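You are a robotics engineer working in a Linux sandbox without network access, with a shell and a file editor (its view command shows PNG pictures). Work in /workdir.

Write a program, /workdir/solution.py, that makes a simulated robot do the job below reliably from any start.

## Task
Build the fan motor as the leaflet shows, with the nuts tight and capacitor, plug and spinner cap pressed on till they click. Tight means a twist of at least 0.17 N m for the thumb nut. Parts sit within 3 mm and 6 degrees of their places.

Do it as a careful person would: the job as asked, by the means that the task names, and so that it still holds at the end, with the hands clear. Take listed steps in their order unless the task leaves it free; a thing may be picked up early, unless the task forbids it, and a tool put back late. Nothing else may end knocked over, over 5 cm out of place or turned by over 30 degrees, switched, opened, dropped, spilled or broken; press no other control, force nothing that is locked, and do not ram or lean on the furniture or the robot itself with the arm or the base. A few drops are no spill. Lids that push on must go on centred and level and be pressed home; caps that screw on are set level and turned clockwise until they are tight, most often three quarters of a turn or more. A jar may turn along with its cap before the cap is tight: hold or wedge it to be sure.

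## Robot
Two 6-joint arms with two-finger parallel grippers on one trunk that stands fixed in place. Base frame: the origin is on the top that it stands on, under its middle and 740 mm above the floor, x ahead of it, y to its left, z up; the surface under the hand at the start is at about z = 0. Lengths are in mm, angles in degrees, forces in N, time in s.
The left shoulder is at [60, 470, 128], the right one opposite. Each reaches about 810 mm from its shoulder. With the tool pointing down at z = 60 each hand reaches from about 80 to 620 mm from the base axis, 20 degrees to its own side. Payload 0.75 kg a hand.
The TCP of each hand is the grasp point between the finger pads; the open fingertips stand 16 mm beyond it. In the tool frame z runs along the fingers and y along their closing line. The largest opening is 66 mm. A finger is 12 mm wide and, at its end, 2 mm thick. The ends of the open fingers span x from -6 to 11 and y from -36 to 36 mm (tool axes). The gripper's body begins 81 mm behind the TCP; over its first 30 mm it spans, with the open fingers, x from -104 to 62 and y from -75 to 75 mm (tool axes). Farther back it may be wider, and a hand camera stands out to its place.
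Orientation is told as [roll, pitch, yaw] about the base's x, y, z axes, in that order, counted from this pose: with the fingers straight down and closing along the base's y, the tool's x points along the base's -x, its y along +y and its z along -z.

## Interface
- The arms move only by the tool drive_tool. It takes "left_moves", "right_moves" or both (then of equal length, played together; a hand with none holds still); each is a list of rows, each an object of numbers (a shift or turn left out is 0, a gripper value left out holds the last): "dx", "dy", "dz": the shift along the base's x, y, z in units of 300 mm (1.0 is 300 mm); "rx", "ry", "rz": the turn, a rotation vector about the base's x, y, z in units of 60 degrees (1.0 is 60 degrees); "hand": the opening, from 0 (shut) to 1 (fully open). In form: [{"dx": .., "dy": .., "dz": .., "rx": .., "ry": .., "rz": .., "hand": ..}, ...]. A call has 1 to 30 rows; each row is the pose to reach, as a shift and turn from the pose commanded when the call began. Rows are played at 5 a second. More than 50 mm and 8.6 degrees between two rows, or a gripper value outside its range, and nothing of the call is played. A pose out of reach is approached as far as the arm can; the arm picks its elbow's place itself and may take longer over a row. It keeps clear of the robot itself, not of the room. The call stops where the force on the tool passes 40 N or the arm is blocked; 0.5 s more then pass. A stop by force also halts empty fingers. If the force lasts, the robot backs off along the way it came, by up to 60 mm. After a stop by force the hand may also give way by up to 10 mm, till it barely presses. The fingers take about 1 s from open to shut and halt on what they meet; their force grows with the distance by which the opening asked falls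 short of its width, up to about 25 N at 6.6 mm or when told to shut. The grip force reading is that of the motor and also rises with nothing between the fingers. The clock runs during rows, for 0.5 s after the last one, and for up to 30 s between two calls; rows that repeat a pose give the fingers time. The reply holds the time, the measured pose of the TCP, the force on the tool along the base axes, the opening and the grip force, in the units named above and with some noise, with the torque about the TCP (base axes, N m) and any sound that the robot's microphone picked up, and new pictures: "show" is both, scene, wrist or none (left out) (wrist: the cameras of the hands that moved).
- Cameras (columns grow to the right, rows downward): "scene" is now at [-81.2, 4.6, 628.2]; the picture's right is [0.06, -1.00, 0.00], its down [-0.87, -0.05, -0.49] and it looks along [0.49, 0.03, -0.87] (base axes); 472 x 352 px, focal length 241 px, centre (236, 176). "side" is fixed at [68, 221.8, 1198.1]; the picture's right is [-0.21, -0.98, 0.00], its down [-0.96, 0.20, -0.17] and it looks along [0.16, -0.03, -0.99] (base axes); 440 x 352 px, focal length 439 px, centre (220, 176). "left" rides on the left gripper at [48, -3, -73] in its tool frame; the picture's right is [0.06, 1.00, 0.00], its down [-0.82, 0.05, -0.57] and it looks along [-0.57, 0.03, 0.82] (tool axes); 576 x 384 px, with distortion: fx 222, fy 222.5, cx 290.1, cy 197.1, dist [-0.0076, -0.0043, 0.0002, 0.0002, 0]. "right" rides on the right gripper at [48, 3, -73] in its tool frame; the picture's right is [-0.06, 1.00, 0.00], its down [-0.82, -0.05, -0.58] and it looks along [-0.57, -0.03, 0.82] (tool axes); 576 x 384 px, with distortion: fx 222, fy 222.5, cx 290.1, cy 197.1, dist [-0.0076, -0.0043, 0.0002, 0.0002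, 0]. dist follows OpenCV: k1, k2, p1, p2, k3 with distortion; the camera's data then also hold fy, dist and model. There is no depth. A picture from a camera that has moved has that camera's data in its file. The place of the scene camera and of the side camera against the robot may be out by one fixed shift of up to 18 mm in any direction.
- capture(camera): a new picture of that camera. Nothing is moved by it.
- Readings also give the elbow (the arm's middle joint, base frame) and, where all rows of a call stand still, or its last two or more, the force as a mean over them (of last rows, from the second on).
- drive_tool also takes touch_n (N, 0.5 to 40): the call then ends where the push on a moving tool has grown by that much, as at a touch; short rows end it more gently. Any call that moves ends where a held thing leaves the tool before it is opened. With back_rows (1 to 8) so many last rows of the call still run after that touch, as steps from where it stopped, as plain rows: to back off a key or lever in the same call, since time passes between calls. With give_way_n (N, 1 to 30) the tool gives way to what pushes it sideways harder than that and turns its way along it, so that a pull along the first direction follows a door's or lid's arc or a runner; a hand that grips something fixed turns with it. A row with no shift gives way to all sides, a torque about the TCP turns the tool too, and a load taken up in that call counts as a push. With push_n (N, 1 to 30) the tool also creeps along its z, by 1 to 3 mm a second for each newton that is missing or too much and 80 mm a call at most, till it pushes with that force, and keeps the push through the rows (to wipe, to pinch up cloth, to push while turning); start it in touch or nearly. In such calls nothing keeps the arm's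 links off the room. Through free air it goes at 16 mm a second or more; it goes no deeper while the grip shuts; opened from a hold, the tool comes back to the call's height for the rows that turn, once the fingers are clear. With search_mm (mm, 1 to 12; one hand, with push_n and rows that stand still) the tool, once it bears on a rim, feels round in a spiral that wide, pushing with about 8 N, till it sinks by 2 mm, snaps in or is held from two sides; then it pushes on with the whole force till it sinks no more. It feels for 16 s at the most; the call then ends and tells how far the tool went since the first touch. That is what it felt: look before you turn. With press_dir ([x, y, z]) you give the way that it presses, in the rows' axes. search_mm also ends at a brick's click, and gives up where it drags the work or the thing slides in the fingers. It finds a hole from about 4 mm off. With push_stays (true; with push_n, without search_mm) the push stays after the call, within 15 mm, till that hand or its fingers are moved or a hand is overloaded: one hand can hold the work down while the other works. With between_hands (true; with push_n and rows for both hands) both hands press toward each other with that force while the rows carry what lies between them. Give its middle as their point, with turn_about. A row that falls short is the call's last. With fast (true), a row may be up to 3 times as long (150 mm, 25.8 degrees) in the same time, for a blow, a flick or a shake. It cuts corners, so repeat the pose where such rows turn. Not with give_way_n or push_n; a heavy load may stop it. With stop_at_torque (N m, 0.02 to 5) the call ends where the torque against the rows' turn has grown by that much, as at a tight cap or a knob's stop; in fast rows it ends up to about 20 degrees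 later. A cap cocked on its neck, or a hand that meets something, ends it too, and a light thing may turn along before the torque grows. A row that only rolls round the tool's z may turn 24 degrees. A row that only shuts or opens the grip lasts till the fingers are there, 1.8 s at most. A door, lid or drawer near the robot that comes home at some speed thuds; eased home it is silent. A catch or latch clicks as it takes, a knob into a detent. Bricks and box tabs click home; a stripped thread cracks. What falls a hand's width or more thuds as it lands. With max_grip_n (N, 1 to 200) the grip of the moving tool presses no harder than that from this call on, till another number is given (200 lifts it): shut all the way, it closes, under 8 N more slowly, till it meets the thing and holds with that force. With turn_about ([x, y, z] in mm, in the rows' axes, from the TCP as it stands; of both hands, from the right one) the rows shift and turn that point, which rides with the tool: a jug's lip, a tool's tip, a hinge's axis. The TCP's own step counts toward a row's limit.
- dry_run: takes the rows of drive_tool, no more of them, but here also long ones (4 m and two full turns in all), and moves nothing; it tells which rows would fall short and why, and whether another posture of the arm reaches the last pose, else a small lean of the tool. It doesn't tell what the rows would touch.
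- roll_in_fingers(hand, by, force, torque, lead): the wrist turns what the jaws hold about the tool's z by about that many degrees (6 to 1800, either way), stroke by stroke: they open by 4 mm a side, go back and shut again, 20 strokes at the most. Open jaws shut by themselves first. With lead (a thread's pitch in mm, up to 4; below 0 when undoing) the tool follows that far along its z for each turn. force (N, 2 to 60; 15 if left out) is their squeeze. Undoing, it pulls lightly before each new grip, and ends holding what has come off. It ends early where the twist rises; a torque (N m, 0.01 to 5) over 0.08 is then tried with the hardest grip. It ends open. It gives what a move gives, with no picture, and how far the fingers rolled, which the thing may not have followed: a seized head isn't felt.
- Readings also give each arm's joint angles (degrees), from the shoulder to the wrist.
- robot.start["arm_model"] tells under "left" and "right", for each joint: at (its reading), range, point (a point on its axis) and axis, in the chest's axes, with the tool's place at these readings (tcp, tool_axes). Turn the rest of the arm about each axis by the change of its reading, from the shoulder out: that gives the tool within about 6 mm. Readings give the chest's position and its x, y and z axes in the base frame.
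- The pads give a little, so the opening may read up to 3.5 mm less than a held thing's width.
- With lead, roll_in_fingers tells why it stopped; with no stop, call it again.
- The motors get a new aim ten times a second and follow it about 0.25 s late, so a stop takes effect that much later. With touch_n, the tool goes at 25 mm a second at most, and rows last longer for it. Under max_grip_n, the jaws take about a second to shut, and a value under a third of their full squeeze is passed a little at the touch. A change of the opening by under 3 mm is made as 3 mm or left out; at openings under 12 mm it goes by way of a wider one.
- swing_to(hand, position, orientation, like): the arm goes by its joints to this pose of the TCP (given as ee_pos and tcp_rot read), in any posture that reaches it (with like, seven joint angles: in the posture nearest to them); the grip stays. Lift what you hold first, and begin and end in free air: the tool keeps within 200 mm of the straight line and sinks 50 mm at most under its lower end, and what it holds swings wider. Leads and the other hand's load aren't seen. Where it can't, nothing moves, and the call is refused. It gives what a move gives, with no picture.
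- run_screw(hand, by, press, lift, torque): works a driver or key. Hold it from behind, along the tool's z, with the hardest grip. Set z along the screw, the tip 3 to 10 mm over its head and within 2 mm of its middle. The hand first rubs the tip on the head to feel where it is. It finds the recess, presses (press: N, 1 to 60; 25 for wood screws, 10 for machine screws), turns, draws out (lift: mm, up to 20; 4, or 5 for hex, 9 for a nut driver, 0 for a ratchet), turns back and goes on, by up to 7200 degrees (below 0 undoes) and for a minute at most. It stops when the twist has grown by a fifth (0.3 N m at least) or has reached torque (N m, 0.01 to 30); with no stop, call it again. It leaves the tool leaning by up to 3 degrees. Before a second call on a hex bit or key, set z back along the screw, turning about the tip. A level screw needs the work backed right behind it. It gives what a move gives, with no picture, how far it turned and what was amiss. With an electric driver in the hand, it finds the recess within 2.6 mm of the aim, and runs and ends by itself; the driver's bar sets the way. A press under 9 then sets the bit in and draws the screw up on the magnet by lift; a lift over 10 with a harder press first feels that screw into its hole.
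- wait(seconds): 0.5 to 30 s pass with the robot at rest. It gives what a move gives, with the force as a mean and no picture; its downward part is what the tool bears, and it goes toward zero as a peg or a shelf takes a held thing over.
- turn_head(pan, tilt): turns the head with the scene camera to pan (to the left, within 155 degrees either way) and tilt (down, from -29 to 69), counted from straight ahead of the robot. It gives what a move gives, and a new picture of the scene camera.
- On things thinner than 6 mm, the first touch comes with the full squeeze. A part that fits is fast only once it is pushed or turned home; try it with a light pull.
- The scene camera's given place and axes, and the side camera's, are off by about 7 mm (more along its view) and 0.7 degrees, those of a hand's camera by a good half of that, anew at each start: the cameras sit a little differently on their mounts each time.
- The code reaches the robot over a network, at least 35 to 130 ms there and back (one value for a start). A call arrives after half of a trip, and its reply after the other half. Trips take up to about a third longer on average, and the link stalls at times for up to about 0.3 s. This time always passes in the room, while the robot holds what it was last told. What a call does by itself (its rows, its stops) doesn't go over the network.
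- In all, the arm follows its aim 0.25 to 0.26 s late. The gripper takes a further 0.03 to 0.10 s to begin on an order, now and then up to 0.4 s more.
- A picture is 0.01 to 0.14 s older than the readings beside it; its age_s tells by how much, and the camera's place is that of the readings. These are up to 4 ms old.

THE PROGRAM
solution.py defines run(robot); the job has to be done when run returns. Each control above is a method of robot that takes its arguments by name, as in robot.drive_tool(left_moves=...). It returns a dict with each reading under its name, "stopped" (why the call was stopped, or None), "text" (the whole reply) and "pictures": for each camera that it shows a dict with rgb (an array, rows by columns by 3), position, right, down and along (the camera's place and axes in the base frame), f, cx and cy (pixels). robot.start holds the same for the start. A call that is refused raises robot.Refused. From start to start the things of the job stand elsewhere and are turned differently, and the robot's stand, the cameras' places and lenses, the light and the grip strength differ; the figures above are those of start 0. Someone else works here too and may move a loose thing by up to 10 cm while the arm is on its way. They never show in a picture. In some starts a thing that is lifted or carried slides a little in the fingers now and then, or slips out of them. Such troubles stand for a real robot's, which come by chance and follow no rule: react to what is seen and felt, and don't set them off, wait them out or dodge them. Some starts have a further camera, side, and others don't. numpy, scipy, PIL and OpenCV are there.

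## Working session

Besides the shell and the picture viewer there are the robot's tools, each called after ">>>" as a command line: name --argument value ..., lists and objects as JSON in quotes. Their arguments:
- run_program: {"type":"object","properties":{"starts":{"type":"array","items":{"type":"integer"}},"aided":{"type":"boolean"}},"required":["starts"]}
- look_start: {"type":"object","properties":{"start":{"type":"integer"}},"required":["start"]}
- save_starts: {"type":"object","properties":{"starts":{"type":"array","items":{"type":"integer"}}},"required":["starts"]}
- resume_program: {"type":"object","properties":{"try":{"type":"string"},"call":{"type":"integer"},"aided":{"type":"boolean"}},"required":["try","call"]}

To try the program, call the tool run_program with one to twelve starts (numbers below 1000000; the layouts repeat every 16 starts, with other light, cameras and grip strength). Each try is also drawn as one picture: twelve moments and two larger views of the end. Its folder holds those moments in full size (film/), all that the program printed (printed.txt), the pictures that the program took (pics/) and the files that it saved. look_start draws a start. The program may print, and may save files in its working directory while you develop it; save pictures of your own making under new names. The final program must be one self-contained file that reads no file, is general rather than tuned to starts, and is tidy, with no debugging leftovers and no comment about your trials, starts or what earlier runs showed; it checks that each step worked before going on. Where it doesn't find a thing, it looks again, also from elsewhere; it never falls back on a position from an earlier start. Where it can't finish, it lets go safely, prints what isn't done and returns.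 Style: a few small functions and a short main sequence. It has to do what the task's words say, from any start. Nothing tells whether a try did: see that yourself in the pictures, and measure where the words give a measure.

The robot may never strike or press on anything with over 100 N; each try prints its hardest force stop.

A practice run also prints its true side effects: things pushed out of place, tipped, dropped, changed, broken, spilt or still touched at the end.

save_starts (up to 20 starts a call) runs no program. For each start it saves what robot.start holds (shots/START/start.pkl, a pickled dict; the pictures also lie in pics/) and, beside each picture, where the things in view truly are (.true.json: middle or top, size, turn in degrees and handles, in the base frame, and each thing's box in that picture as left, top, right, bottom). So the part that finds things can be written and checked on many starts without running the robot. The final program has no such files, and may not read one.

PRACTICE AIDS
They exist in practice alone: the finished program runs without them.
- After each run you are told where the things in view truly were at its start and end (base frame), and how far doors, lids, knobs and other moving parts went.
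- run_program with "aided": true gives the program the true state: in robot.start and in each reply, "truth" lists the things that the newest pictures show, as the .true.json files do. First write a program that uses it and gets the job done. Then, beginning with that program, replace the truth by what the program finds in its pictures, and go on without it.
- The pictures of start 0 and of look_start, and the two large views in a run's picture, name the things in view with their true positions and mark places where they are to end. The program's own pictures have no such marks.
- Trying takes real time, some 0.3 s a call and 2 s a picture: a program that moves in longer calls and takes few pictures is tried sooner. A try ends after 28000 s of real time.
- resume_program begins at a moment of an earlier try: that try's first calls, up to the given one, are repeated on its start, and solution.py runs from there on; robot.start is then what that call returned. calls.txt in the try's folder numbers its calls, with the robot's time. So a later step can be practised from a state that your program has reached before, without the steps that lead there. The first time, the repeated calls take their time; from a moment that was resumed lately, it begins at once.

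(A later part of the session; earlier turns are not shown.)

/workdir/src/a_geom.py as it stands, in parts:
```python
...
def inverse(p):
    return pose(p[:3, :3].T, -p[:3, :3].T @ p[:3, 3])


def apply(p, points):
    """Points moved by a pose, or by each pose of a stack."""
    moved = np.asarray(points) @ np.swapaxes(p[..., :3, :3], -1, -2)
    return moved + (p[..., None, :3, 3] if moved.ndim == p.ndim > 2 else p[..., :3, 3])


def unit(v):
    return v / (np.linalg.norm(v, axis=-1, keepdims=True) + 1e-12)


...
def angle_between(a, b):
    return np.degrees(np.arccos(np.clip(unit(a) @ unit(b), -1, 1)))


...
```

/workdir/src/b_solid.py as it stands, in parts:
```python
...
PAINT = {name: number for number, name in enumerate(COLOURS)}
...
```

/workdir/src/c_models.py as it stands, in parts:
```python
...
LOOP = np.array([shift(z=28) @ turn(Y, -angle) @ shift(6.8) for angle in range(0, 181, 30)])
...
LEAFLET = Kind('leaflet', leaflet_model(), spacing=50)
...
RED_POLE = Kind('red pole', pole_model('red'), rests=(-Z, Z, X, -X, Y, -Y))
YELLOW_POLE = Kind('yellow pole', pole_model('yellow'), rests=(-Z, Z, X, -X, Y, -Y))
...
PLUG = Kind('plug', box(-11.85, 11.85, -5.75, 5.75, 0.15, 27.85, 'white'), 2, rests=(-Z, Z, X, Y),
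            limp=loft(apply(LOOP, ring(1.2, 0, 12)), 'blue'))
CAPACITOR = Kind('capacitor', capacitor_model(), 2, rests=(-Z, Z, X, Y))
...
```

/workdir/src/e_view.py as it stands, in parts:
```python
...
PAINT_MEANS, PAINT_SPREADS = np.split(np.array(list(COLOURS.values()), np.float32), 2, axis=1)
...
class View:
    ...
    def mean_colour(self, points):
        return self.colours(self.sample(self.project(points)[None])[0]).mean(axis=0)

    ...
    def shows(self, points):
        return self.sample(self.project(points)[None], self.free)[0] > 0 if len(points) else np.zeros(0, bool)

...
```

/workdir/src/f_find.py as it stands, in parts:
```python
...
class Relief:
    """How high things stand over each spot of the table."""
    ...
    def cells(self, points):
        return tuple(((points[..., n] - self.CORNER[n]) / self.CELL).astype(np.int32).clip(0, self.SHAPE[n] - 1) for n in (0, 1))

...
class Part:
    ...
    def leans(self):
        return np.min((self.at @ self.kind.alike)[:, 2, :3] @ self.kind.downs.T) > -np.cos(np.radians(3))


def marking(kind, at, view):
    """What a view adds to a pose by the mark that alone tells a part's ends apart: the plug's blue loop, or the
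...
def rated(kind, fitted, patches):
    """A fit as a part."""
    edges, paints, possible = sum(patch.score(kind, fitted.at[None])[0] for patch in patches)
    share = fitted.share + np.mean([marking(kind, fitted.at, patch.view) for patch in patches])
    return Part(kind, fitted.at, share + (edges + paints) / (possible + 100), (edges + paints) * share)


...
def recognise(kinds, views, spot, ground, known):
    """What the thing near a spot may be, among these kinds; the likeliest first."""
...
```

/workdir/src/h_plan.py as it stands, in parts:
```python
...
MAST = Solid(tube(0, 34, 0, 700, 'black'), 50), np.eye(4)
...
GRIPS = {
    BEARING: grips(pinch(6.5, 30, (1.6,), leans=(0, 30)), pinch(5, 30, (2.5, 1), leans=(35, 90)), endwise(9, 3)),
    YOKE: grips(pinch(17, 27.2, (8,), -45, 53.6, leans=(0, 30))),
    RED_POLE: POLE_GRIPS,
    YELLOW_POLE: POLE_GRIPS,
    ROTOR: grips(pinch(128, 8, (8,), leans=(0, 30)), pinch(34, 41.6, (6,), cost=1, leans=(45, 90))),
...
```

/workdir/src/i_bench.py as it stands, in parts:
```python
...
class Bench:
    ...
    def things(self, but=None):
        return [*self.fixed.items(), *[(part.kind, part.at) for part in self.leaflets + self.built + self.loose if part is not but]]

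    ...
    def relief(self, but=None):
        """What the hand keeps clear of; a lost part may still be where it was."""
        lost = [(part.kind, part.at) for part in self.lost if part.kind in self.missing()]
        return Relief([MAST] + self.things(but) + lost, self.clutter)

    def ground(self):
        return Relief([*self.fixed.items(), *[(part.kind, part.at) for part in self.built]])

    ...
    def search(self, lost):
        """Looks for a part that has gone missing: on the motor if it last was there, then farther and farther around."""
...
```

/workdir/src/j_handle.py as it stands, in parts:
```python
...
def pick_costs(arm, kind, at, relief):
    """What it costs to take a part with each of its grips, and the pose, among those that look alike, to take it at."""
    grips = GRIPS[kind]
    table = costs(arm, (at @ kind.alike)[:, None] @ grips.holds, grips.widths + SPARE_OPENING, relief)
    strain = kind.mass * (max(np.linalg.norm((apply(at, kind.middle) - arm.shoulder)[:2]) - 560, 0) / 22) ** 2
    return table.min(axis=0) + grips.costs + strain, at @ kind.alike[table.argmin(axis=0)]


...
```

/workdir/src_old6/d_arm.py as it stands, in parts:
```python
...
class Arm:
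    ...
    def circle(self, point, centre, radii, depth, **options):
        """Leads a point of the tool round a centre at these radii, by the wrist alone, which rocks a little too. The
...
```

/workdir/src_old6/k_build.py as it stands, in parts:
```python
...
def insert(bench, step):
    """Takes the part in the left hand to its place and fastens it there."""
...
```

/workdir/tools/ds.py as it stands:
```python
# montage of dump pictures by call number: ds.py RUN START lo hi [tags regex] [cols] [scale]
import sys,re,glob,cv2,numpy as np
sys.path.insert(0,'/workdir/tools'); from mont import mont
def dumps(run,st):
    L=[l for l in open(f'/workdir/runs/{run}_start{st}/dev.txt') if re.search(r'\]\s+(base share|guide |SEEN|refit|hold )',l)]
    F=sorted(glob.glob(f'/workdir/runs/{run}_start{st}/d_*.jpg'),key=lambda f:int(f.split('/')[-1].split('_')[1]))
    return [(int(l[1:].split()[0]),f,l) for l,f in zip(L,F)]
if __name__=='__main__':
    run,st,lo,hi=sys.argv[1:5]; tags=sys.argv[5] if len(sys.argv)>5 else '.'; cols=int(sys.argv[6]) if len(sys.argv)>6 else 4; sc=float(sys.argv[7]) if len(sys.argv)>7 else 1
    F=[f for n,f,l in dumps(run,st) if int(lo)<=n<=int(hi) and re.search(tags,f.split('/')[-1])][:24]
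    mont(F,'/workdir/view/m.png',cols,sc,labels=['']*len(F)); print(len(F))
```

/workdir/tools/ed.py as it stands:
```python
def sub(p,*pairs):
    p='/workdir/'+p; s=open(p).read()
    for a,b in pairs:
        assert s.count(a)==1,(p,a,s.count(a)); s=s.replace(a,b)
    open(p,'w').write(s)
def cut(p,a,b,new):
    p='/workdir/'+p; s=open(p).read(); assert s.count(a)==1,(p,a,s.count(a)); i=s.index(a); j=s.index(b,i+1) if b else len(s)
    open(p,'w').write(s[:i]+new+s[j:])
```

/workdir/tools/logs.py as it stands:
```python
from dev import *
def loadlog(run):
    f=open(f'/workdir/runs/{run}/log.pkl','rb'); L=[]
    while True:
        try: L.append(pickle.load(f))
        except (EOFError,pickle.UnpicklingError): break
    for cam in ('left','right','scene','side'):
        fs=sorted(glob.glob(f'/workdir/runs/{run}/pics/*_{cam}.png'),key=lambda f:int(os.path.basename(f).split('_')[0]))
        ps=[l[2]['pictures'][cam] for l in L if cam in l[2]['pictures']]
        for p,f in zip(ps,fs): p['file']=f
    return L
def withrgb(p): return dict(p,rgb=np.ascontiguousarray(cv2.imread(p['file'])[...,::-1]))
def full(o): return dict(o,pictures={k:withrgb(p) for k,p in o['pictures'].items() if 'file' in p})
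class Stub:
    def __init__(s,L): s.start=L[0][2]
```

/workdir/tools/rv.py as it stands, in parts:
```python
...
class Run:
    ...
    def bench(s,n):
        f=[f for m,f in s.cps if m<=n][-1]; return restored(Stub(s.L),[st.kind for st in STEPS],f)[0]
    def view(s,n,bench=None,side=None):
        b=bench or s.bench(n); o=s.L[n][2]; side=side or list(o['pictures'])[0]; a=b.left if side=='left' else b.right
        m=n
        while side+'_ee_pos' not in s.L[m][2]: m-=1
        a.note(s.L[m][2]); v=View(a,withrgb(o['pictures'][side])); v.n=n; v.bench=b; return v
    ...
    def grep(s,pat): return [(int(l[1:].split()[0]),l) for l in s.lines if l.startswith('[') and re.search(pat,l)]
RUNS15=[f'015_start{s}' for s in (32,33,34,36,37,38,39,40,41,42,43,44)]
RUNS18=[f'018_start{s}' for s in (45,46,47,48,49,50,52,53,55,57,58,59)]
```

```bash
cd /workdir; sed -n 135,253p src/f_find.py | grep -n -A75 "^class Part" | cut -d- -f2- | cut -c1-200; grep -n -A22 "^COLOURS" src/*.py | cut -d- -f3-; cat tools/devlog.py | sed -n 1,80p | cut -c1-200
```

```text
7:class Part:
    """A thing that was found: its kind, its pose, how well it fits the pictures, and how much of them it explains."""

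    def __init__(self, kind, at, quality=0.0, evidence=0.0):
        self.kind, self.at, self.quality, self.evidence = kind, at, quality, evidence

    @property
    def middle(self):
        return apply(self.at, self.kind.middle)

    def overlaps(self, other):
        return np.linalg.norm((self.middle - other.middle)[:2]) < 16

    @property
    def leans(self):
        return np.min((self.at @ self.kind.alike)[:, 2, :3] @ self.kind.downs.T) > -np.cos(np.radians(3))


def marking(kind, at, view):
    """What a view adds to a pose by the mark that alone tells a part's ends apart: the plug's blue loop, or the
    lettering on the capacitor's upper half."""
    if kind is PLUG:
        return np.clip(view.mean_colour(apply(at, LOOP[1:-1, :3, 3])) @ [0, 1, -1] - 0.4, 0, 0.25)
    eye = apply(inverse(at), view.at[:3, 3]) - kind.middle
    line = np.mgrid[-14:15:2, :1, -2:3:2].reshape(3, -1).T + 7.8 * np.sign(eye) * Y
    upper, lower = (apply(at, line + height * Z) for height in (23.5, 6.5))
    if kind is not CAPACITOR or abs(unit(eye)[1]) < 0.3 or not view.shows(np.r_[upper, lower]).all():
        return 0
    return np.clip((view.mean_colour(upper) - view.mean_colour(lower))[0] / 4, -0.15, 0.1)


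def rated(kind, fitted, patches):
    """A fit as a part."""
    edges, paints, possible = sum(patch.score(kind, fitted.at[None])[0] for patch in patches)
    share = fitted.share + np.mean([marking(kind, fitted.at, patch.view) for patch in patches])
    return Part(kind, fitted.at, share + (edges + paints) / (possible + 100), (edges + paints) * share)


Guess = collections.namedtuple('Guess', 'score kind at leaning odds')


def guessed(kind, rest, patches, spot, ground):
    """The pose near a spot in which a kind of thing best explains some patches, on one of its rests or, if none is
    given, leaning. Things seldom lean or stand on their heads."""
    leaning, size = rest is None, kind.radius
    count = (4000 if leaning else 900) // min(len(kind.alike), 3)
    yaws = Rotation.from_rotvec(RANDOM.uniform(0, 2 * np.pi, (count, 1)) * Z).as_matrix()
    rotations = Rotation.random(count, RANDOM).as_matrix() if leaning else yaws @ rest[:3, :3]
    middles = spot + RANDOM.normal(size=(count, 3)) * (size / 4 + 1) * [1, 1, 0]
    rounds = [(keep * (1 + 3 * leaning), copies, size * mm, degrees * np.array([leaning, leaning, 1])) for keep, copies, mm, degrees in
              ((12, 14, 0.1, 10), (5, 20, 0.06, 6), (2, 24, 0.035, 3.5), (1, 24, 0.02, 2))]
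    at = climb(kind, patches, ground.settle(kind, pose(rotations, middles - rotations @ kind.middle)), rounds,
               lambda tried: ground.settle(kind, tried, 1.5))[0]
    odds = (0.9 if leaning else 1) * (0.8 if (at @ kind.alike)[:, 2, 2].max() < -0.5 else 1)
    return Guess(odds * sum(patch.score(kind, at[None])[0, :2].sum() for patch in patches), kind, at, leaning, odds)


def recognise(kinds, views, spot, ground, known):
    """What the thing near a spot may be, among these kinds; the likeliest first."""
    def fitted(guess):
        expected, prior = ((guess.at, stiffness((4, 4, 1), 8)) if guess.leaning else
                           (ground.settle(guess.kind, guess.at), stiffness((4, 4, 0.3), (0.5, 0.5, 8))))
        part = rated(guess.kind, fit(guess.kind, views, expected, prior, known, (2, 1.5, 1.2, 1), guess.at), patches)
        return Part(part.kind, part.at, part.quality - 0.4 * (1 - guess.odds), part.evidence * guess.odds)

    radius = max(kind.radius for kind in kinds)
    centre = spot * [1, 1, 0] + (ground.under(spot, -3) + min(radius * 0.6, kinds[0].middle[2])) * Z
    views = best_views(views, centre, radius, 3)
    if not views:
        return []
    patches = [Patch(view, centre, radius + 4, known) for view in views]
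    guesses = sorted((guessed(kind, rest, patches, spot, ground) for kind in kinds for rest in kind.rests), key=lambda guess: -guess.score)
    parts = [fitted(guess) for guess in guesses[:4] if guess.score > 0.6 * guesses[0].score]
    best = max(parts, key=lambda part: part.evidence, default=None)
    if radius < 40 and best and (0.2 < best.quality < 0.7 or ground.under(best.middle, 24) - ground.under(best.middle, -24) > 2):
        leaning = [guessed(kind, None, patches, best.middle, ground) for kind in list(dict.fromkeys(guess.kind for guess in guesses))[:3]]
src/b_solid.py:5:COLOURS = {
    'table': (-0.05, -0.01, 0.0, 0.35, 0.045, 0.022),
    'wood': (0.16, 0.03, 0.01, 0.25, 0.04, 0.022),
    'grey': (0.18, 0.24, 0.0, 0.33, 0.05, 0.022),
    'steel': (-0.06, 0.2, 0.01, 0.4, 0.1, 0.022),
    'plate': (-0.27, 0.4, 0.0, 0.33, 0.06, 0.025),
    'white': (0.43, 0.22, 0.0, 0.29, 0.07, 0.022),
    'black': (-0.7, 0.22, 0.02, 0.46, 0.08, 0.027),
    'iron': (-0.55, 0.1, 0.02, 0.4, 0.1, 0.027),
    'brass': (-0.3, -0.49, -0.2, 0.55, 0.23, 0.08),
    'yellow': (-0.05, -0.56, -0.33, 0.45, 0.19, 0.1),
    'red': (-0.25, -0.27, 0.59, 0.46, 0.12, 0.14),
    'copper': (-0.6, -0.69, 0.32, 0.4, 0.21, 0.12),
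    'blue': (-0.1, 0.77, -0.2, 0.3, 0.1, 0.12),
}
PAINT = {name: number for number, name in enumerate(COLOURS)}
DIRECTIONS = spread_directions(140)
SKETCH = 64
RANDOM = np.random.default_rng(0)


def loft(loops, paint):
    """A skin over closed loops of equal length (anticlockwise, from below outward and up), with a paint per band."""


# ---- dev only
import pickle as _pickle, time as _time, traceback as _tb, glob as _glob, os as _os
cv2.setNumThreads(1)
class Logged:
    def __init__(s, robot):
        global _R
        _R = s; s.r = robot; s.start = robot.start; s.Refused = robot.Refused; s.f = open('log.pkl', 'wb'); s.n = 0; s.t = robot.start.get('time_s', 0); s.dump('start', {}, robot.start)
    def dump(s, name, kw, o):
        o = dict(o); o['pictures'] = {k: {a: b for a, b in v.items() if a != 'rgb'} for k, v in o.get('pictures', {}).items()}
        _pickle.dump((name, kw, o), s.f); s.f.flush()
    def __getattr__(s, name):
        def call(**kw):
            o = getattr(s.r, name)(**kw); s.n += 1; s.dump(name, kw, o); s.t = o.get('time_s', s.t); s.last = o
            if o.get('stopped') and 'as much as was asked' not in o['stopped']: log('   STOP', o['stopped'][:170])
            return o
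        return call
_LOG = open('dev.txt', 'w') if not globals().get('OFFLINE') else None
_R = None
def log(*a):
    print(*([f'[{_R.n} {_R.t:.0f}s]'] if _R else []), *a, file=_LOG, flush=True)
np.set_printoptions(precision=2, suppress=True, linewidth=220)
DEG = np.array([1, 1, 1, 57.2958, 57.2958, 57.2958])
def _kinds(): return {k.name: k for k in globals().values() if isinstance(k, Kind)}
def state_of(bench):
    parts = lambda L: [(p.kind.name, p.at, p.quality, p.evidence) for p in L]
    return dict(arms=[{k: v for k, v in vars(a).items() if k not in ('robot', 'reply', 'load')} for a in bench.arms], working=bench.working.side,
                fixed={k.name: v for k, v in bench.fixed.items()}, leaflets=parts(bench.leaflets), built=parts(bench.built), loose=parts(bench.loose), clutter=np.uint16(bench.clutter))
def checkpoint(bench, tag, **more):
    import zlib
    open(f'cp_{_R.n}_{tag}.z', 'wb').write(zlib.compress(_pickle.dumps(dict(state_of(bench), t=_R.t, **more))))
def restored(robot, needed, path):
    import zlib
    d = _pickle.loads(zlib.decompress(open(path, 'rb').read())); K = _kinds(); b = Bench.__new__(Bench); b.needed = collections.Counter(needed); b.arms = []
    for v in d['arms']:
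        a = Arm.__new__(Arm); vars(a).update(v); a.robot = robot; a.load = None; a.reply = dict(robot.start, pictures={}); b.arms.append(a)
    b.arms = tuple(b.arms); b.left, b.right = b.arms; b.working = b.left if d['working'] == 'left' else b.right
    b.bumps = 0; b.fixed = {K[k]: v for k, v in d['fixed'].items() if k in K}; b.leaflets, b.built, b.loose = ([Part(K[p[0]], *p[1:]) for p in d.get(k, [])] for k in ('leaflets', 'built', 'loose')); b
    return b, d
_ND = [0]
def dump(view, items, tag, others=None):
    if _R is None: return
    _ND[0] += 1; s, a = items[0]; sc = 3 if s.radius < 40 else 2 if s.radius < 80 else 1.25
    im = cv2.resize(cv2.convertScaleAbs(view.image[..., ::-1], alpha=1.25), None, fx=sc, fy=sc, interpolation=cv2.INTER_CUBIC)
    idx = view.outline(s, a, view.hand[:2] if others is None else others, False)[0]; uv = (view.project(apply(a, s.points[idx])) + 0.5) * sc - 0.5
    for u, v in uv.clip(-99, 9999): cv2.circle(im, (int(u * 16), int(v * 16)), 7, (0, 255, 0), -1, cv2.LINE_AA, 4)
    c = np.median(uv, axis=0) if len(uv) else np.array([288, 192]) * sc
    im = np.ascontiguousarray(cv2.getRectSubPix(im, (400, 400), tuple(np.float64(c.round().clip(0, 2000) + .5)))[::-1, ::-1])
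    cv2.putText(im, f'{_R.n} {tag} {s.name}', (4, 16), 0, .55, (255, 255, 255), 2); cv2.imwrite(f'd_{_ND[0]:03d}_{tag}.jpg', im)
_FP = {0: [340.1, 102.3], 1: [340.1, 100.8], 2: [342.8, 91.7], 4: [330.0, 128.9], 5: [353.8, 350.1], 6: [337.8, 108.3], 7: [308.3, 173.9], 8: [312.6, 167.1], 9: [311.7, 168.6], 10: [344.0, 86.4], 11: 
def which(robot): return min(_FP, key=lambda s: np.linalg.norm(np.subtract(_FP[s], robot.start["left_ee_pos"][:2]))) % 16
def off_place(arm, place): return f"{difference(inverse(place) @ arm.tool @ arm.load.at, np.eye(4)) * DEG} push {arm.push}"
def off_truth(point):
    T = (getattr(_R, 'last', None) or {}).get('truth') or []
    T = T.get('things', []) if isinstance(T, dict) else T
    if not T: return ''
    t = min(T, key=lambda t: np.linalg.norm(np.subtract(t.get('centre', t.get('top')), point)))
    return f"TRUE {np.subtract(t.get('centre', t.get('top')), point).round(1)} tilt {t.get('tilt')}"
SPOIL = [0]
def spoil(step):
    a = RANDOM.uniform(0, 6.28); log('   spoiled by', SPOIL[0] * np.array([np.cos(a), np.sin(a)])) if SPOIL[0] else None
    return shift(SPOIL[0] * np.cos(a), SPOIL[0] * np.sin(a))
```

```bash
cd /workdir; python3 tools/ds.py 020 76 155 316 refit 4 1; ls runs/020_start76/pics | head -5; ls runs/020_start76/pics | wc -l
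```

```text
8
000_left.json
000_left.png
000_right.json
000_right.png
000_scene.json
456
```

View /workdir/view/m.png

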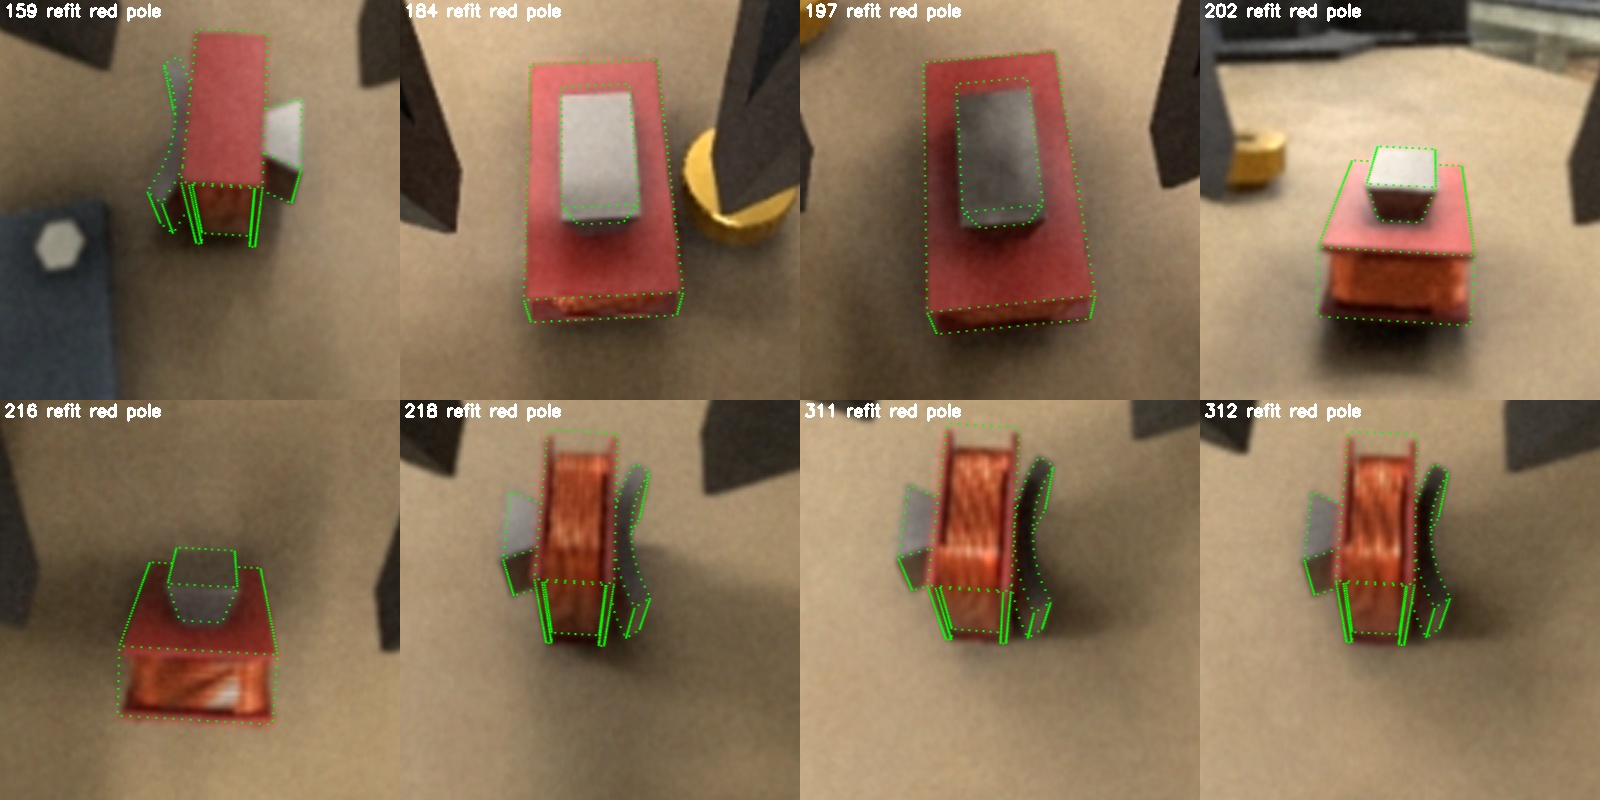

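```bash
cd /workdir; cat tools/rv.py; sed -n 135,253p src/f_find.py | grep -A14 "^def track"; ls tools exp; grep -n "def sub" -A12 tools/ed.py
```

```text
# replay of a full run: views at given calls with the calibration of a checkpoint
from logs import *
import zlib,re
class Run:
    def __init__(s,run):
        s.run=run; s.L=loadlog(run); s.lines=open(f'/workdir/runs/{run}/dev.txt').read().split('\n')
        s.cps=sorted((int(f.split('/')[-1].split('_')[1]),f) for f in glob.glob(f'/workdir/runs/{run}/cp_*') if os.path.getsize(f))
    def bench(s,n):
        f=[f for m,f in s.cps if m<=n][-1]; return restored(Stub(s.L),[st.kind for st in STEPS],f)[0]
    def view(s,n,bench=None,side=None):
        b=bench or s.bench(n); o=s.L[n][2]; side=side or list(o['pictures'])[0]; a=b.left if side=='left' else b.right
        m=n
        while side+'_ee_pos' not in s.L[m][2]: m-=1
        a.note(s.L[m][2]); v=View(a,withrgb(o['pictures'][side])); v.n=n; v.bench=b; return v
    def truth(s,n,name):
        T=s.L[n][2].get('truth') or []; T=T.get('things',[]) if isinstance(T,dict) else T
        return [t for t in T if name in t.get('name',t.get('what',''))]
    def grep(s,pat): return [(int(l[1:].split()[0]),l) for l in s.lines if l.startswith('[') and re.search(pat,l)]
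RUNS15=[f'015_start{s}' for s in (32,33,34,36,37,38,39,40,41,42,43,44)]
RUNS18=[f'018_start{s}' for s in (45,46,47,48,49,50,52,53,55,57,58,59)]
def track(kind, view, expected, prior, known, mm=5, degrees=6):
    """A thing that is expected within so many mm and degrees of a pose, as a view shows it."""
    patch = Patch(view, apply(expected, kind.middle), kind.radius + mm, known)
    rounds = [(1, 300, mm, degrees), (1, 160, mm / 2, degrees / 2), (1, 90, mm / 4, degrees / 4)]
    starts = expected, climb(kind, [patch], expected[None], rounds)[0]
    return max((rated(kind, fit(kind, [view], expected, prior, known, start=start), [patch]) for start in starts),
               key=lambda part: part.quality)


def find_in(view, kind, poses):
    """The fit of a large thing in a view whose own place is only roughly known, near one of these poses."""
    patch = Patch(view, apply(poses[len(poses) // 2], kind.middle), 1.1 * kind.radius)
    at = climb(kind, [patch], poses, [(20, 20, 5, (2.5, 2.5, 4)), (6, 40, 3, 2), (3, 50, 1.5, 1)])[0]
    return fit(kind, [view], at, stiffness(10, 4), spreads=WIDE)

exp:
dry7.py
e1.py
e10.py
e11.py
e12.py
e13.py
e14.py
e2.py
e3.py
e4.py
e5.py
e6.py
e7.py
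e8.py
e9.py
lib0.py

tools:
an1.py
an2.py
an3.py
an4.py
brief.py
cal0.py
cal1.py
cal2.py
cal3.py
calls.py
det1.py
det2.py
dev.py
devlog.py
dm.py
dn.py
dry.py
ds.py
ed.py
f1.py
f2.py
f3.py
f4.py
f_arm.py
f_base.py
f_base2.py
f_base3.py
f_base4.py
f_fing.py
fake.py
gt.py
hb.py
hs.py
hs2.py
ins.sh
inv.py
invall.sh
ip.py
jf.py
jf2.py
jf3.py
kin.py
logs.py
lost.py
m_base.py
m_board.py
m_board2.py
m_board3.py
m_fing.py
m_parts.py
m_pole.py
mk.sh
mont.py
nutyaw.py
occ.py
paint.py
pecks.py
pf.py
ph.py
pl.py
plall.sh
pv.py
q1.py
q2.py
q3.py
q4.py
rp.py
rv.py
shots.py
show.py
sl.sh
sv.py
t1.py
t2.py
t3.py
t4.py
t5.py
t6.py
t7.py
t8.py
t9.py
tcal.py
trims.py
twins.py
u1.py
u2.py
u3.py
u4.py
u5.py
u6.py
u7.py
u8.py
u9.py
vis0.py
1:def sub(p,*pairs):
2-    p='/workdir/'+p; s=open(p).read()
3-    for a,b in pairs:
4-        assert s.count(a)==1,(p,a,s.count(a)); s=s.replace(a,b)
5-    open(p,'w').write(s)
6-def cut(p,a,b,new):
7-    p='/workdir/'+p; s=open(p).read(); assert s.count(a)==1,(p,a,s.count(a)); i=s.index(a); j=s.index(b,i+1) if b else len(s)
8-    open(p,'w').write(s[:i]+new+s[j:])
```

```bash
cd /workdir; cat tools/dev.py; cat > tools/u10.py <<'E'
from rv import *
def endface(kind, at, view):
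    eye = unit(apply(inverse(at), view.at[:3, 3]) - kind.middle); out=[]
    for end in (1,-1):
        c=kind.middle*Z+24*end*Z; e=unit(apply(inverse(at), view.at[:3, 3]) - c)
        if e[2]*end<0.05: continue
        pts=apply(at,np.mgrid[-2:3:2,-7:8:2,:1].reshape(3,-1).T+c)
        if not view.shows(pts).all(): continue
        col=view.mean_colour(pts); P=PAINT_MEANS[PAINT[kind.name.split()[0]]]; C=PAINT_MEANS[PAINT['copper']]
        out.append('end %+d cos %.2f t %.2f col %s'%(end,abs(e[2]),(col-C)[1:]@(P-C)[1:]/np.sum((P-C)[1:]**2),col))
    return out
for st in sys.argv[1:]:
    R=Run('020_start'+st); spot=None
    for n,l in R.grep(r'plan \w+ pole|put \w+ pole|refit \w+ pole'):
        if 'refit' not in l:
            spot=np.array(re.search(r'\[([^\[\]]*)\]',l[l.index(']')+1:]).group(1).split(),float); continue
        kind=RED_POLE if 'red' in l else YELLOW_POLE
        v=R.view(n); b=v.bench
        P=recognise((kind,),[v],spot,b.ground(),list(b.fixed.items()))
        if not P: continue
        p=P[0]; print(st,n,kind.name[:3],'q %.2f tilt %3.0f'%(p.quality,angle_between(p.at[:3,2],Z)),*endface(kind,p.at,v),flush=True)
E
(python3 tools/u10.py 76 79 82 88 75 77 > /tmp/a.txt 2>&1 &  python3 tools/u10.py 78 80 81 84 86 87 > /tmp/b.txt 2>&1; wait); cat /tmp/a.txt /tmp/b.txt | grep red | cut -c1-90; echo;  cat /tmp/a.txt /tmp/b.txt | grep yel | awk '{print $9, $11, $13}' | sort -k3 -n | tr '\n' ';'
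```

```text
import os; os.environ['OPENBLAS_NUM_THREADS']='1'
import sys,pickle,json,glob,time
sys.path.insert(0,'/workdir/tools')
OFFLINE=True
for f in sorted(glob.glob('/workdir/src/*.py')): exec(compile(open(f).read(),f,'exec'))
exec(compile(open('/workdir/tools/devlog.py').read(),'devlog.py','exec'))
from mont import mont
np.set_printoptions(precision=2,suppress=True,linewidth=200)
cv2.setNumThreads(1)
DEG=np.array([1,1,1,57.2958,57.2958,57.2958])
def draw(view,items,scale=2,crop=None,gain=1.3,colours=((0,255,0),(255,0,255),(0,255,255),(255,255,0)),others=(),centre=None,masked=True,labels=None):
    im=cv2.resize(cv2.convertScaleAbs(view.image[...,::-1],alpha=gain),None,fx=scale,fy=scale,interpolation=cv2.INTER_CUBIC); U=[]
    for k,(s,a) in enumerate(items):
        idx=view.outline(s,a,[o for j,o in enumerate(items) if j!=k]+list(others),masked)[0]; uv=(view.project(apply(a,s.points[idx]))+0.5)*scale-0.5; U.append(uv)
        for u,v in uv: cv2.circle(im,(int(u*16),int(v*16)),int(4*scale**.7),colours[k%len(colours)],-1,cv2.LINE_AA,4)
    if crop:
        U=U[0]; c=(view.project(centre)*scale if centre is not None else (U.min(0)+U.max(0))/2 if len(U) else np.array([288,192])*scale); w=int(crop*scale)
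        im=cv2.getRectSubPix(im,(w,w),(float(round(c[0]))+.5*(w%2==0),float(round(c[1]))+.5*(w%2==0)))
    im=np.ascontiguousarray(im[::-1,::-1])
    for (s,a),l in zip(items,labels or []):
        u,v=view.project(apply(a,s.middle))*scale; cv2.putText(im,l,(int(im.shape[1]-u)+8,int(im.shape[0]-v)-8),cv2.FONT_HERSHEY_SIMPLEX,.42,(255,255,255),1)
    return im
def dimfit(make,D,free,sights,spreads=(2,2,1.5,1.5,1,1,.8,.8),spacing=1.5,prior=None,dsig=1.0,masked=True):
    # sights: list of [views, pose, others]
    D=dict(D); D0=dict(D); n=len(free); prior=stiffness(20,10) if prior is None else prior; A0=[s[1] for s in sights]
    for sg in spreads:
        sol=Solid(make(D),spacing); dP=[]
        for k in free:
            for e in (1e-4,-1e-4):
                P=Solid(make({**D,k:D[k]+e}),spacing).points
                if len(P)==len(sol.points): break
            dP.append((P-sol.points)/e)
        N=n+6*len(sights); H=np.zeros((N,N)); b=np.zeros(N); H[:n,:n]=np.eye(n)/dsig**2; b[:n]=[(D0[k]-D[k])/dsig**2 for k in free]; st=[]
        for v,(views,at,others) in enumerate(sights):
            s=slice(n+6*v,n+6*v+6); H[s,s]+=prior; b[s]+=prior@difference(A0[v],at); cols=np.r_[0:n,n+6*v:n+6*v+6]
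            for view in views:
                idx,paints=view.outline(sol,at,others,masked)
                if len(idx)==0: continue
                P=apply(at,sol.points[idx]); uv,nn,ln=view.lines(P,sol.tangents[idx]@at[:3,:3].T); off,w=view.match(uv,nn,paints,sg)
                Q=apply(inverse(view.at),P); m=nn*view.lens[0,0]/Q[:,2:]; g=np.c_[m,-(m*Q[:,:2]).sum(1)/Q[:,2]]@view.at[:3,:3].T
                J=np.c_[np.array([np.sum(g*(d[idx]@at[:3,:3].T),1) for d in dP]).T.reshape(len(idx),n),g,np.cross(P-at[:3,3],g)]; ww=w*ln.clip(0,3)/3/sg**2
                H[np.ix_(cols,cols)]+=J.T@(J*ww[:,None]); b[cols]+=J.T@(ww*off); st.append((w.mean(),np.sqrt((w*off**2).sum()/w.sum())))
        x=np.linalg.solve(H,b)
        for i,k in enumerate(free): D[k]+=x[i]
        for v in range(len(sights)): sights[v][1]=nudged(sights[v][1],x[n+6*v:n+6*v+6])
    sd=np.sqrt(np.diag(np.linalg.inv(H)))[:n]
    print(', '.join(f"{k}={D[k]:.2f}"+(f"(?{s:.1f})" if s>0.2 else '') for k,s in zip(free,sd)),'| w,rms',np.mean(st,0))
    return D
76 159 red q 0.54 tilt   1 end +1 cos 0.94 t 1.13 col [-0.32 -0.16  0.54]
76 184 red q 0.79 tilt  90 end +1 cos 0.31 t 0.65 col [-0.63 -0.39  0.45]
76 197 red q 0.77 tilt  90 end +1 cos 0.29 t 0.63 col [-0.87 -0.43  0.5 ]
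76 202 red q 0.58 tilt  90 end -1 cos 0.89 t -0.14 col [-1.12 -0.77  0.31]
76 216 red q 0.58 tilt 180 end -1 cos 0.89 t 0.46 col [-0.51 -0.42  0.32]
76 218 red q 0.54 tilt 180 end -1 cos 0.93 t 0.29 col [-0.5  -0.52  0.33]
76 311 red q 0.63 tilt 180 end -1 cos 0.95 t 0.41 col [-0.42 -0.44  0.32]
76 312 red q 0.62 tilt 180 end -1 cos 0.94 t 0.37 col [-0.46 -0.48  0.33]
79 127 red q 0.80 tilt   0 end +1 cos 0.94 t 1.00 col [-0.41 -0.37  0.74]
79 128 red q 0.77 tilt   0 end +1 cos 0.94 t 0.98 col [-0.42 -0.37  0.73]
79 140 red q 0.81 tilt   0 end +1 cos 0.94 t 1.04 col [-0.37 -0.32  0.7 ]
79 144 red q 0.70 tilt   0 end +1 cos 0.92 t 1.13 col [-0.23 -0.16  0.53]
79 168 red q 0.67 tilt  90 end +1 cos 0.83 t 0.47 col [-0.65 -0.35  0.22]
79 169 red q 0.70 tilt  90 end +1 cos 0.85 t 0.37 col [-0.68 -0.39  0.19]
79 180 red q 0.77 tilt  90
79 189 red q 0.60 tilt  90 end -1 cos 0.45 t 0.21 col [-1.   -0.63  0.42]
79 201 red q 0.74 tilt  90 end +1 cos 0.47 t 0.25 col [-1.08 -0.53  0.3 ]
79 205 red q 0.77 tilt  90 end +1 cos 0.90 t 0.88 col [-0.71 -0.36  0.62]
79 206 red q 0.73 tilt  90 end +1 cos 0.91 t 0.85 col [-0.77 -0.37  0.6 ]
79 216 red q 0.86 tilt  90 end +1 cos 0.26 t 0.86 col [-0.6  -0.25  0.43]
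79 229 red q 0.68 tilt   0 end +1 cos 0.16 t 1.10 col [-0.26 -0.21  0.59]
79 233 red q 0.75 tilt   0 end +1 cos 0.93 t 1.01 col [-0.56 -0.31  0.66]
82 117 red q 0.78 tilt   0 end +1 cos 0.70 t 1.08 col [-0.14 -0.21  0.56]
82 129 red q 0.71 tilt   0 end +1 cos 0.68 t 1.15 col [-0.08 -0.14  0.53]
82 131 red q 0.86 tilt   0 end +1 cos 0.94 t 1.04 col [-0.46 -0.32  0.71]
82 156 red q 0.81 tilt  90
82 168 red q 0.69 tilt  90 end +1 cos 0.42 t 0.60 col [-1.2  -0.41  0.44]
82 169 red q 0.73 tilt  90 end +1 cos 0.42 t 0.62 col [-1.2  -0.41  0.45]
82 181 red q 0.66 tilt  89 end +1 cos 0.48 t 0.59 col [-1.35 -0.47  0.52]
82 182 red q 0.62 tilt  90 end +1 cos 0.90 t 0.55 col [-1.41 -0.48  0.5 ]
82 195 red q 0.85 tilt   0 end +1 cos 0.90 t 1.08 col [-0.29 -0.29  0.7 ]
82 196 red q 0.70 tilt   1 end +1 cos 0.93 t 1.19 col [ 0.09 -0.07  0.45]
88 142 red q 0.81 tilt   0 end +1 cos 0.94 t 1.02 col [-0.28 -0.34  0.72]
88 163 red q 0.71 tilt   1 end +1 cos 0.94 t 1.16 col [-0.2  -0.13  0.51]
75 117 red q 0.82 tilt   0 end +1 cos 0.94 t 0.99 col [-0.57 -0.33  0.68]
75 145 red q 0.60 tilt   0 end +1 cos 0.94 t 0.79 col [-0.38 -0.5   0.76]
75 159 red q 0.71 tilt   0 end +1 cos 0.96 t 1.05 col [-0.5  -0.31  0.69]
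75 163 red q 0.77 tilt   0 end +1 cos 0.92 t 1.08 col [-0.45 -0.26  0.65]
77 154 red q 0.79 tilt   0 end +1 cos 0.92 t 1.06 col [-0.38 -0.3   0.69]
77 188 red q 0.81 tilt   0 end +1 cos 0.94 t 0.95 col [-0.56 -0.36  0.68]
77 201 red q 0.69 tilt   0 end +1 cos 0.92 t 1.04 col [-0.37 -0.31  0.69]
77 205 red q 0.78 tilt   0 end +1 cos 0.92 t 1.06 col [-0.29 -0.32  0.72]
78 102 red q 0.52 tilt  90 end -1 cos 0.90 t 0.91 col [-0.76 -0.35  0.64]
78 116 red q 0.76 tilt   0 end +1 cos 0.88 t 1.16 col [ 0.04 -0.1   0.48]
78 132 red q 0.71 tilt   0 end +1 cos 0.93 t 0.98 col [-0.59 -0.35  0.7 ]
78 144 red q 0.71 tilt   0 end +1 cos 0.93 t 1.03 col [-0.32 -0.33  0.72]
78 149 red q 0.70 tilt   0 end +1 cos 0.92 t 1.15 col [-0.14 -0.15  0.53]
78 174 red q 0.73 tilt  90 end +1 cos 0.31 t 0.98 col [-0.36 -0.3   0.62]
78 184 red q 0.79 tilt  91 end +1 cos 0.35 t 0.97 col [-0.39 -0.33  0.65]
78 186 red q 0.75 tilt  91 end +1 cos 0.95 t 1.00 col [-0.71 -0.3   0.64]
78 199 red q 0.74 tilt   0 end +1 cos 0.96 t 1.16 col [-0.05 -0.14  0.54]
78 204 red q 0.64 tilt   0 end +1 cos 0.91 t 1.15 col [-0.11 -0.15  0.54]
80 104 red q 0.67 tilt   0 end +1 cos 0.93 t 0.89 col [-0.59 -0.43  0.74]
80 128 red q 0.74 tilt   0 end +1 cos 0.93 t 0.97 col [-0.02 -0.39  0.76]
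81 124 red q 0.63 tilt   1 end +1 cos 0.94 t 1.09 col [-0.34 -0.18  0.53]
81 149 red q 0.79 tilt   0 end +1 cos 0.93 t 0.95 col [-0.63 -0.36  0.68]
81 161 red q 0.73 tilt   0 end +1 cos 0.93 t 1.05 col [-0.48 -0.28  0.65]
81 166 red q 0.70 tilt   0 end +1 cos 0.94 t 1.07 col [-0.59 -0.26  0.63]
84 105 red q 0.60 tilt   0 end +1 cos 0.93 t 1.15 col [-0.14 -0.14  0.53]
84 128 red q 0.75 tilt   0 end +1 cos 0.93 t 0.91 col [-0.55 -0.42  0.74]
84 141 red q 0.78 tilt   0 end +1 cos 0.93 t 1.00 col [-0.37 -0.36  0.73]
84 145 red q 0.53 tilt   1 end +1 cos 0.92 t 1.15 col [-0.05 -0.13  0.51]
86 178 red q 0.89 tilt   0 end +1 cos 0.94 t 0.95 col [-0.54 -0.36  0.68]
86 192 red q 0.80 tilt   0 end +1 cos 0.95 t 1.05 col [-0.28 -0.32  0.71]
86 196 red q 0.68 tilt   1 end +1 cos 0.94 t 1.09 col [-0.52 -0.2   0.56]
86 207 red q 0.82 tilt   0 end +1 cos 0.94 t 1.06 col [-0.26 -0.32  0.72]
86 236 red q 0.84 tilt   0 end +1 cos 0.95 t 0.91 col [-0.55 -0.4   0.71]
86 249 red q 0.85 tilt   0 end +1 cos 0.94 t 1.07 col [-0.35 -0.31  0.72]
86 253 red q 0.71 tilt   0 end +1 cos 0.93 t 1.18 col [ 0.  -0.1  0.5]
87 104 red q 0.61 tilt   0 end +1 cos 0.94 t 1.13 col [-0.14 -0.14  0.5 ]
87 129 red q 0.79 tilt   0 end +1 cos 0.94 t 0.99 col [-0.66 -0.33  0.68]
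87 141 red q 0.83 tilt   0 end +1 cos 0.94 t 0.97 col [-0.48 -0.35  0.69]
87 145 red q 0.75 tilt   1 end +1 cos 0.93 t 1.14 col [-0.16 -0.11  0.47]

+1 0.94 0.88;+1 0.89 0.90;+1 0.92 0.90;+1 0.93 0.91;+1 0.91 0.92;+1 0.93 0.92;+1 0.93 0.93;+1 0.88 0.94;+1 0.93 0.94;+1 0.94 0.94;+1 0.93 0.96;+1 0.93 0.97;+1 0.93 0.98;+1 0.94 0.98;+1 0.92 0.99;+1 0.93 0.99;+1 0.94 1.00;+1 0.93 1.01;+1 0.93 1.03;+1 0.94 1.03;+1 0.95 1.03;+1 0.32 1.04;+1 0.32 1.05;+1 0.93 1.05;+1 0.94 1.05;+1 0.94 1.05;+1 0.92 1.06;+1 0.94 1.06;+1 0.93 1.07;+1 0.94 1.08;+1 0.88 1.09;+1 0.92 1.09;+1 0.93 1.09;+1 0.93 1.09;+1 0.94 1.09;+1 0.94 1.09;+1 0.94 1.09;+1 0.94 1.10;+1 0.87 1.11;+1 0.92 1.11;+1 0.92 1.11;+1 0.93 1.11;+1 0.93 1.11;+1 0.93 1.11;+1 0.94 1.11;+1 0.93 1.12;+1 0.94 1.12;+1 0.93 1.13;+1 0.93 1.13;+1 0.93 1.13;+1 0.94 1.13;+1 0.94 1.14;+1 0.93 1.15;+1 0.93 1.16;+1 0.93 1.16;+1 0.93 1.19;+1 0.92 1.20;
```

```bash
cd /workdir; python3 - <<'E'
import sys; sys.path.insert(0,'tools')
from ed import *
cut('src/f_find.py','def marking(','def rated(','''def marking(kind, at, view):
    """What a view adds to a pose by the mark that tells a part's ends apart: the plug's blue loop, the copper that
    shows at a pole's foot, or the lettering on the capacitor's upper half."""
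    eye = apply(inverse(at), view.at[:3, 3]) - kind.middle
    if kind is PLUG:
        return np.clip(view.mean_colour(apply(at, LOOP[1:-1, :3, 3])) @ [0, 1, -1] - 0.4, 0, 0.25)
    if kind in (RED_POLE, YELLOW_POLE) and abs(unit(eye)[2]) > 0.55:
        end = apply(at, np.mgrid[-2:3:2, -7:8:2, :1].reshape(3, -1).T + (25.5 + 24 * np.sign(eye[2])) * Z)
        copper, bobbin = PAINT_MEANS[[PAINT['copper'], PAINT['red' if kind is RED_POLE else 'yellow']], 1:]
        covered = (view.mean_colour(end)[1:] - copper) @ (bobbin - copper) / np.sum((bobbin - copper) ** 2)
        return np.clip(0.45 * (covered - 0.65) * np.sign(eye[2]), -0.12, 0.04) * view.shows(end).all()
    if kind is CAPACITOR and abs(unit(eye)[1]) > 0.3:
        line = np.mgrid[-14:15:2, :1, -2:3:2].reshape(3, -1).T + 7.8 * np.sign(eye) * Y
        upper, lower = (apply(at, line + height * Z) for height in (23.5, 6.5))
        return np.clip((view.mean_colour(upper) - view.mean_colour(lower))[0] / 4, -0.15, 0.1) * view.shows(np.r_[upper, lower]).all()
    return 0


''')
E
grep -n -E "STEP 5" -A14 runs/020_start88/dev.txt | cut -c1-200; ls runs/020_start88/film
```

```text
227:[230 654s] STEP 5 yellow pole cpu 114
228-[230 654s]  fitting 0.04504527203972973 0.0 13.2 0.0
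229-[230 654s]  plans [inf]
230-[230 654s] MISHAP the hand has no room to take the yellow pole [ 540.   -122.33   14.55]
231-[240 692s]   spot [ 531.   -116.33] yellow pole q 0.67 ev 175 [ 540. -123.   14.] t90; yellow pole q 0.63 ev 158 [ 541. -123.   14.] t90;
232-[240 692s]   spot [ 573.   -119.33] yellow pole q 0.64 ev 158 [ 541. -123.   15.] t89;
233-[240 692s]  fitting 0.1092863974594894 0.0 13.2 0.0
234-[240 692s]  plans [inf]
235-[240 692s] MISHAP the hand has no room to take the yellow pole [ 540.49 -123.16   14.27]
236-[245 708s]   spot [ 543.49 -123.16] yellow pole q 0.59 ev 50 [ 542. -123.   14.] t90; yellow pole q 0.56 ev 45 [ 542. -123.   14.] t90;
237-[245 708s]   spot [ 525.49 -117.16] yellow pole q 0.59 ev 50 [ 542. -123.   14.] t90; yellow pole q 0.56 ev 46 [ 542. -123.   14.] t90;
238-[245 708s]   spot [ 504.49 -114.16] yellow pole q 0.56 ev 43 [ 542. -123.   15.] t88;
239-[245 708s]   spot [ 579.49 -132.16] yellow pole q 0.54 ev 42 [ 539. -123.   23.] t107;
240-[245 708s]   spot [ 579.49 -132.16] yellow pole q 0.54 ev 41 [ 542. -121.   16.] t82;
241-[245 708s]   spot [ 501.49 -114.16]
00_0s.png
01_62s.png
02_136s.png
03_200s.png
04_340s.png
05_526s.png
06_812s.png
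07_1056s.png
08_1305s.png
09_1533s.png
10_1886s.png
11_2279s.png
```

View /workdir/runs/020_start88/film.png

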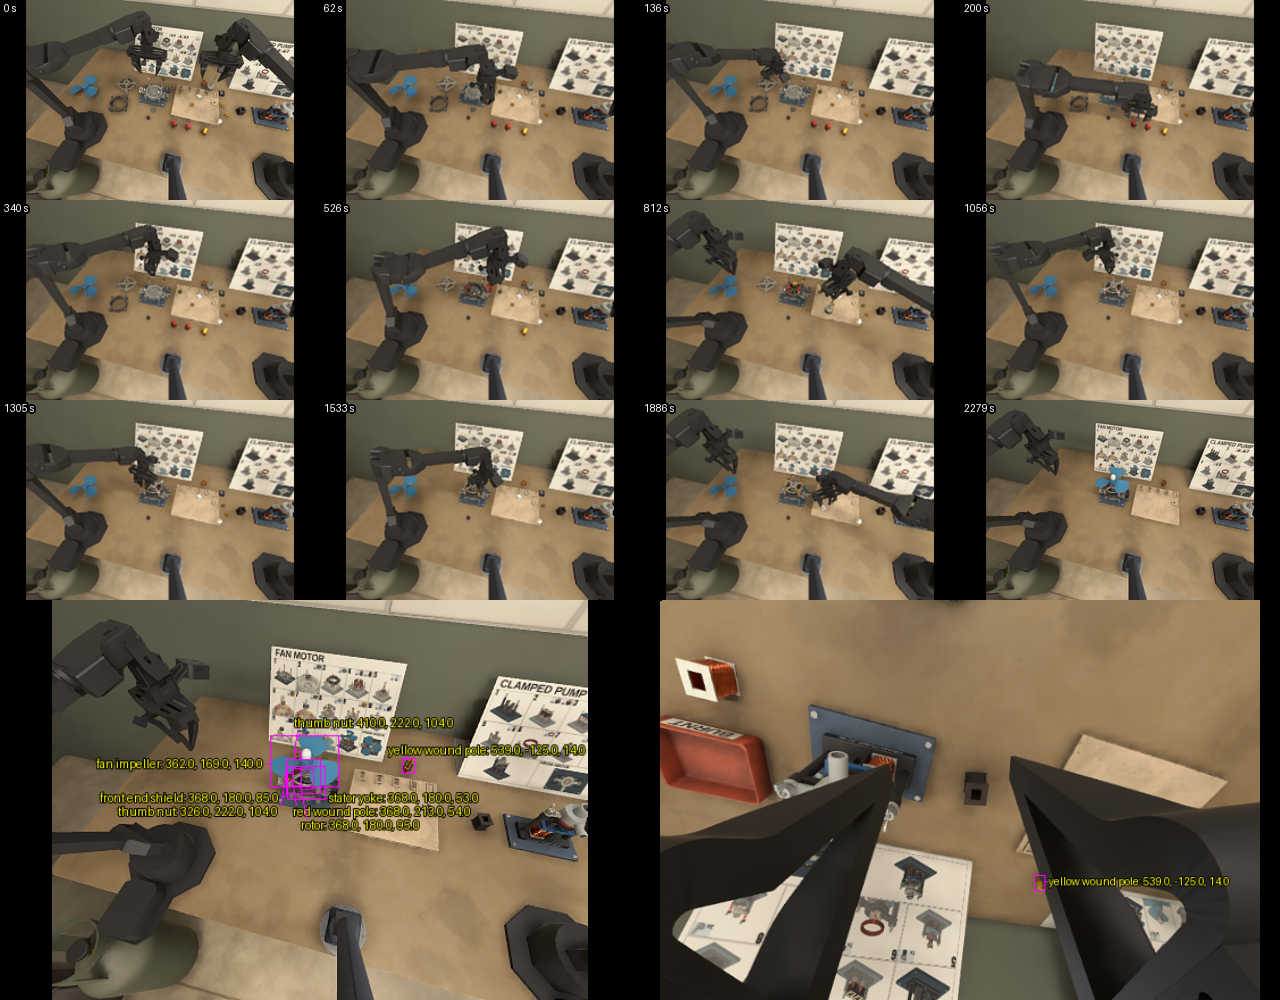

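```bash
cd /workdir; cat > tools/u11.py <<'E'
from rv import *
R=Run('020_start88'); b=R.bench(230)
for a in b.arms: a.shunned=getattr(a,'shunned',[])
b.lost=[]
p=[p for p in b.loose if p.kind is YELLOW_POLE][0]
print(p.at.round(2)); print([ (l.at[:3,3]) for l in b.leaflets])
rel=b.relief(but=p); G=GRIPS[p.kind]
for name,r in (('full',rel),('noclutter',Relief([MAST]+b.things(p))),('noleaf',Relief([(k,a) for k,a in b.things(p) if k is not LEAFLET])),('empty',Relief([]))):
    c,_=pick_costs(b.right,p.kind,p.at,r); i=np.argsort(c)[:5]; print(name,np.isfinite(c).sum(),c[i],G.leans[i],G.widths[i])
h=rel.heights; im=cv2.applyColorMap(np.uint8((h*2.5).clip(0,255)),cv2.COLORMAP_JET)
for k,a in [(p.kind,p.at)]:
    for q in apply(a,k.hull): c=rel.cells(q); cv2.circle(im,(int(c[1]),int(c[0])),1,(255,255,255),-1)
cv2.imwrite('/workdir/view/m.png',im[::-1,::-1][30:450])
E
python3 tools/u11.py
```

```text
[[  -0.32   -0.      0.95  515.89]
 [  -0.95    0.     -0.32 -114.02]
 [   0.     -1.     -0.     14.63]
 [   0.      0.      0.      1.  ]]
[array([544., 172.,   0.]), array([ 540., -500.,    0.])]
full 0 [inf inf inf inf inf] [22.5 22.5 15.  15.   7.5] [13.2 13.2 13.2 13.2 13.2]
noclutter 0 [inf inf inf inf inf] [22.5 22.5 15.  15.   7.5] [13.2 13.2 13.2 13.2 13.2]
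noleaf 0 [inf inf inf inf inf] [22.5 22.5 15.  15.   7.5] [13.2 13.2 13.2 13.2 13.2]
empty 22 [0.24 0.29 0.34 0.37 0.39] [ 97.5 105.   97.5 112.5 105. ] [13.2 13.2 13.2 13.2 13.2]
```

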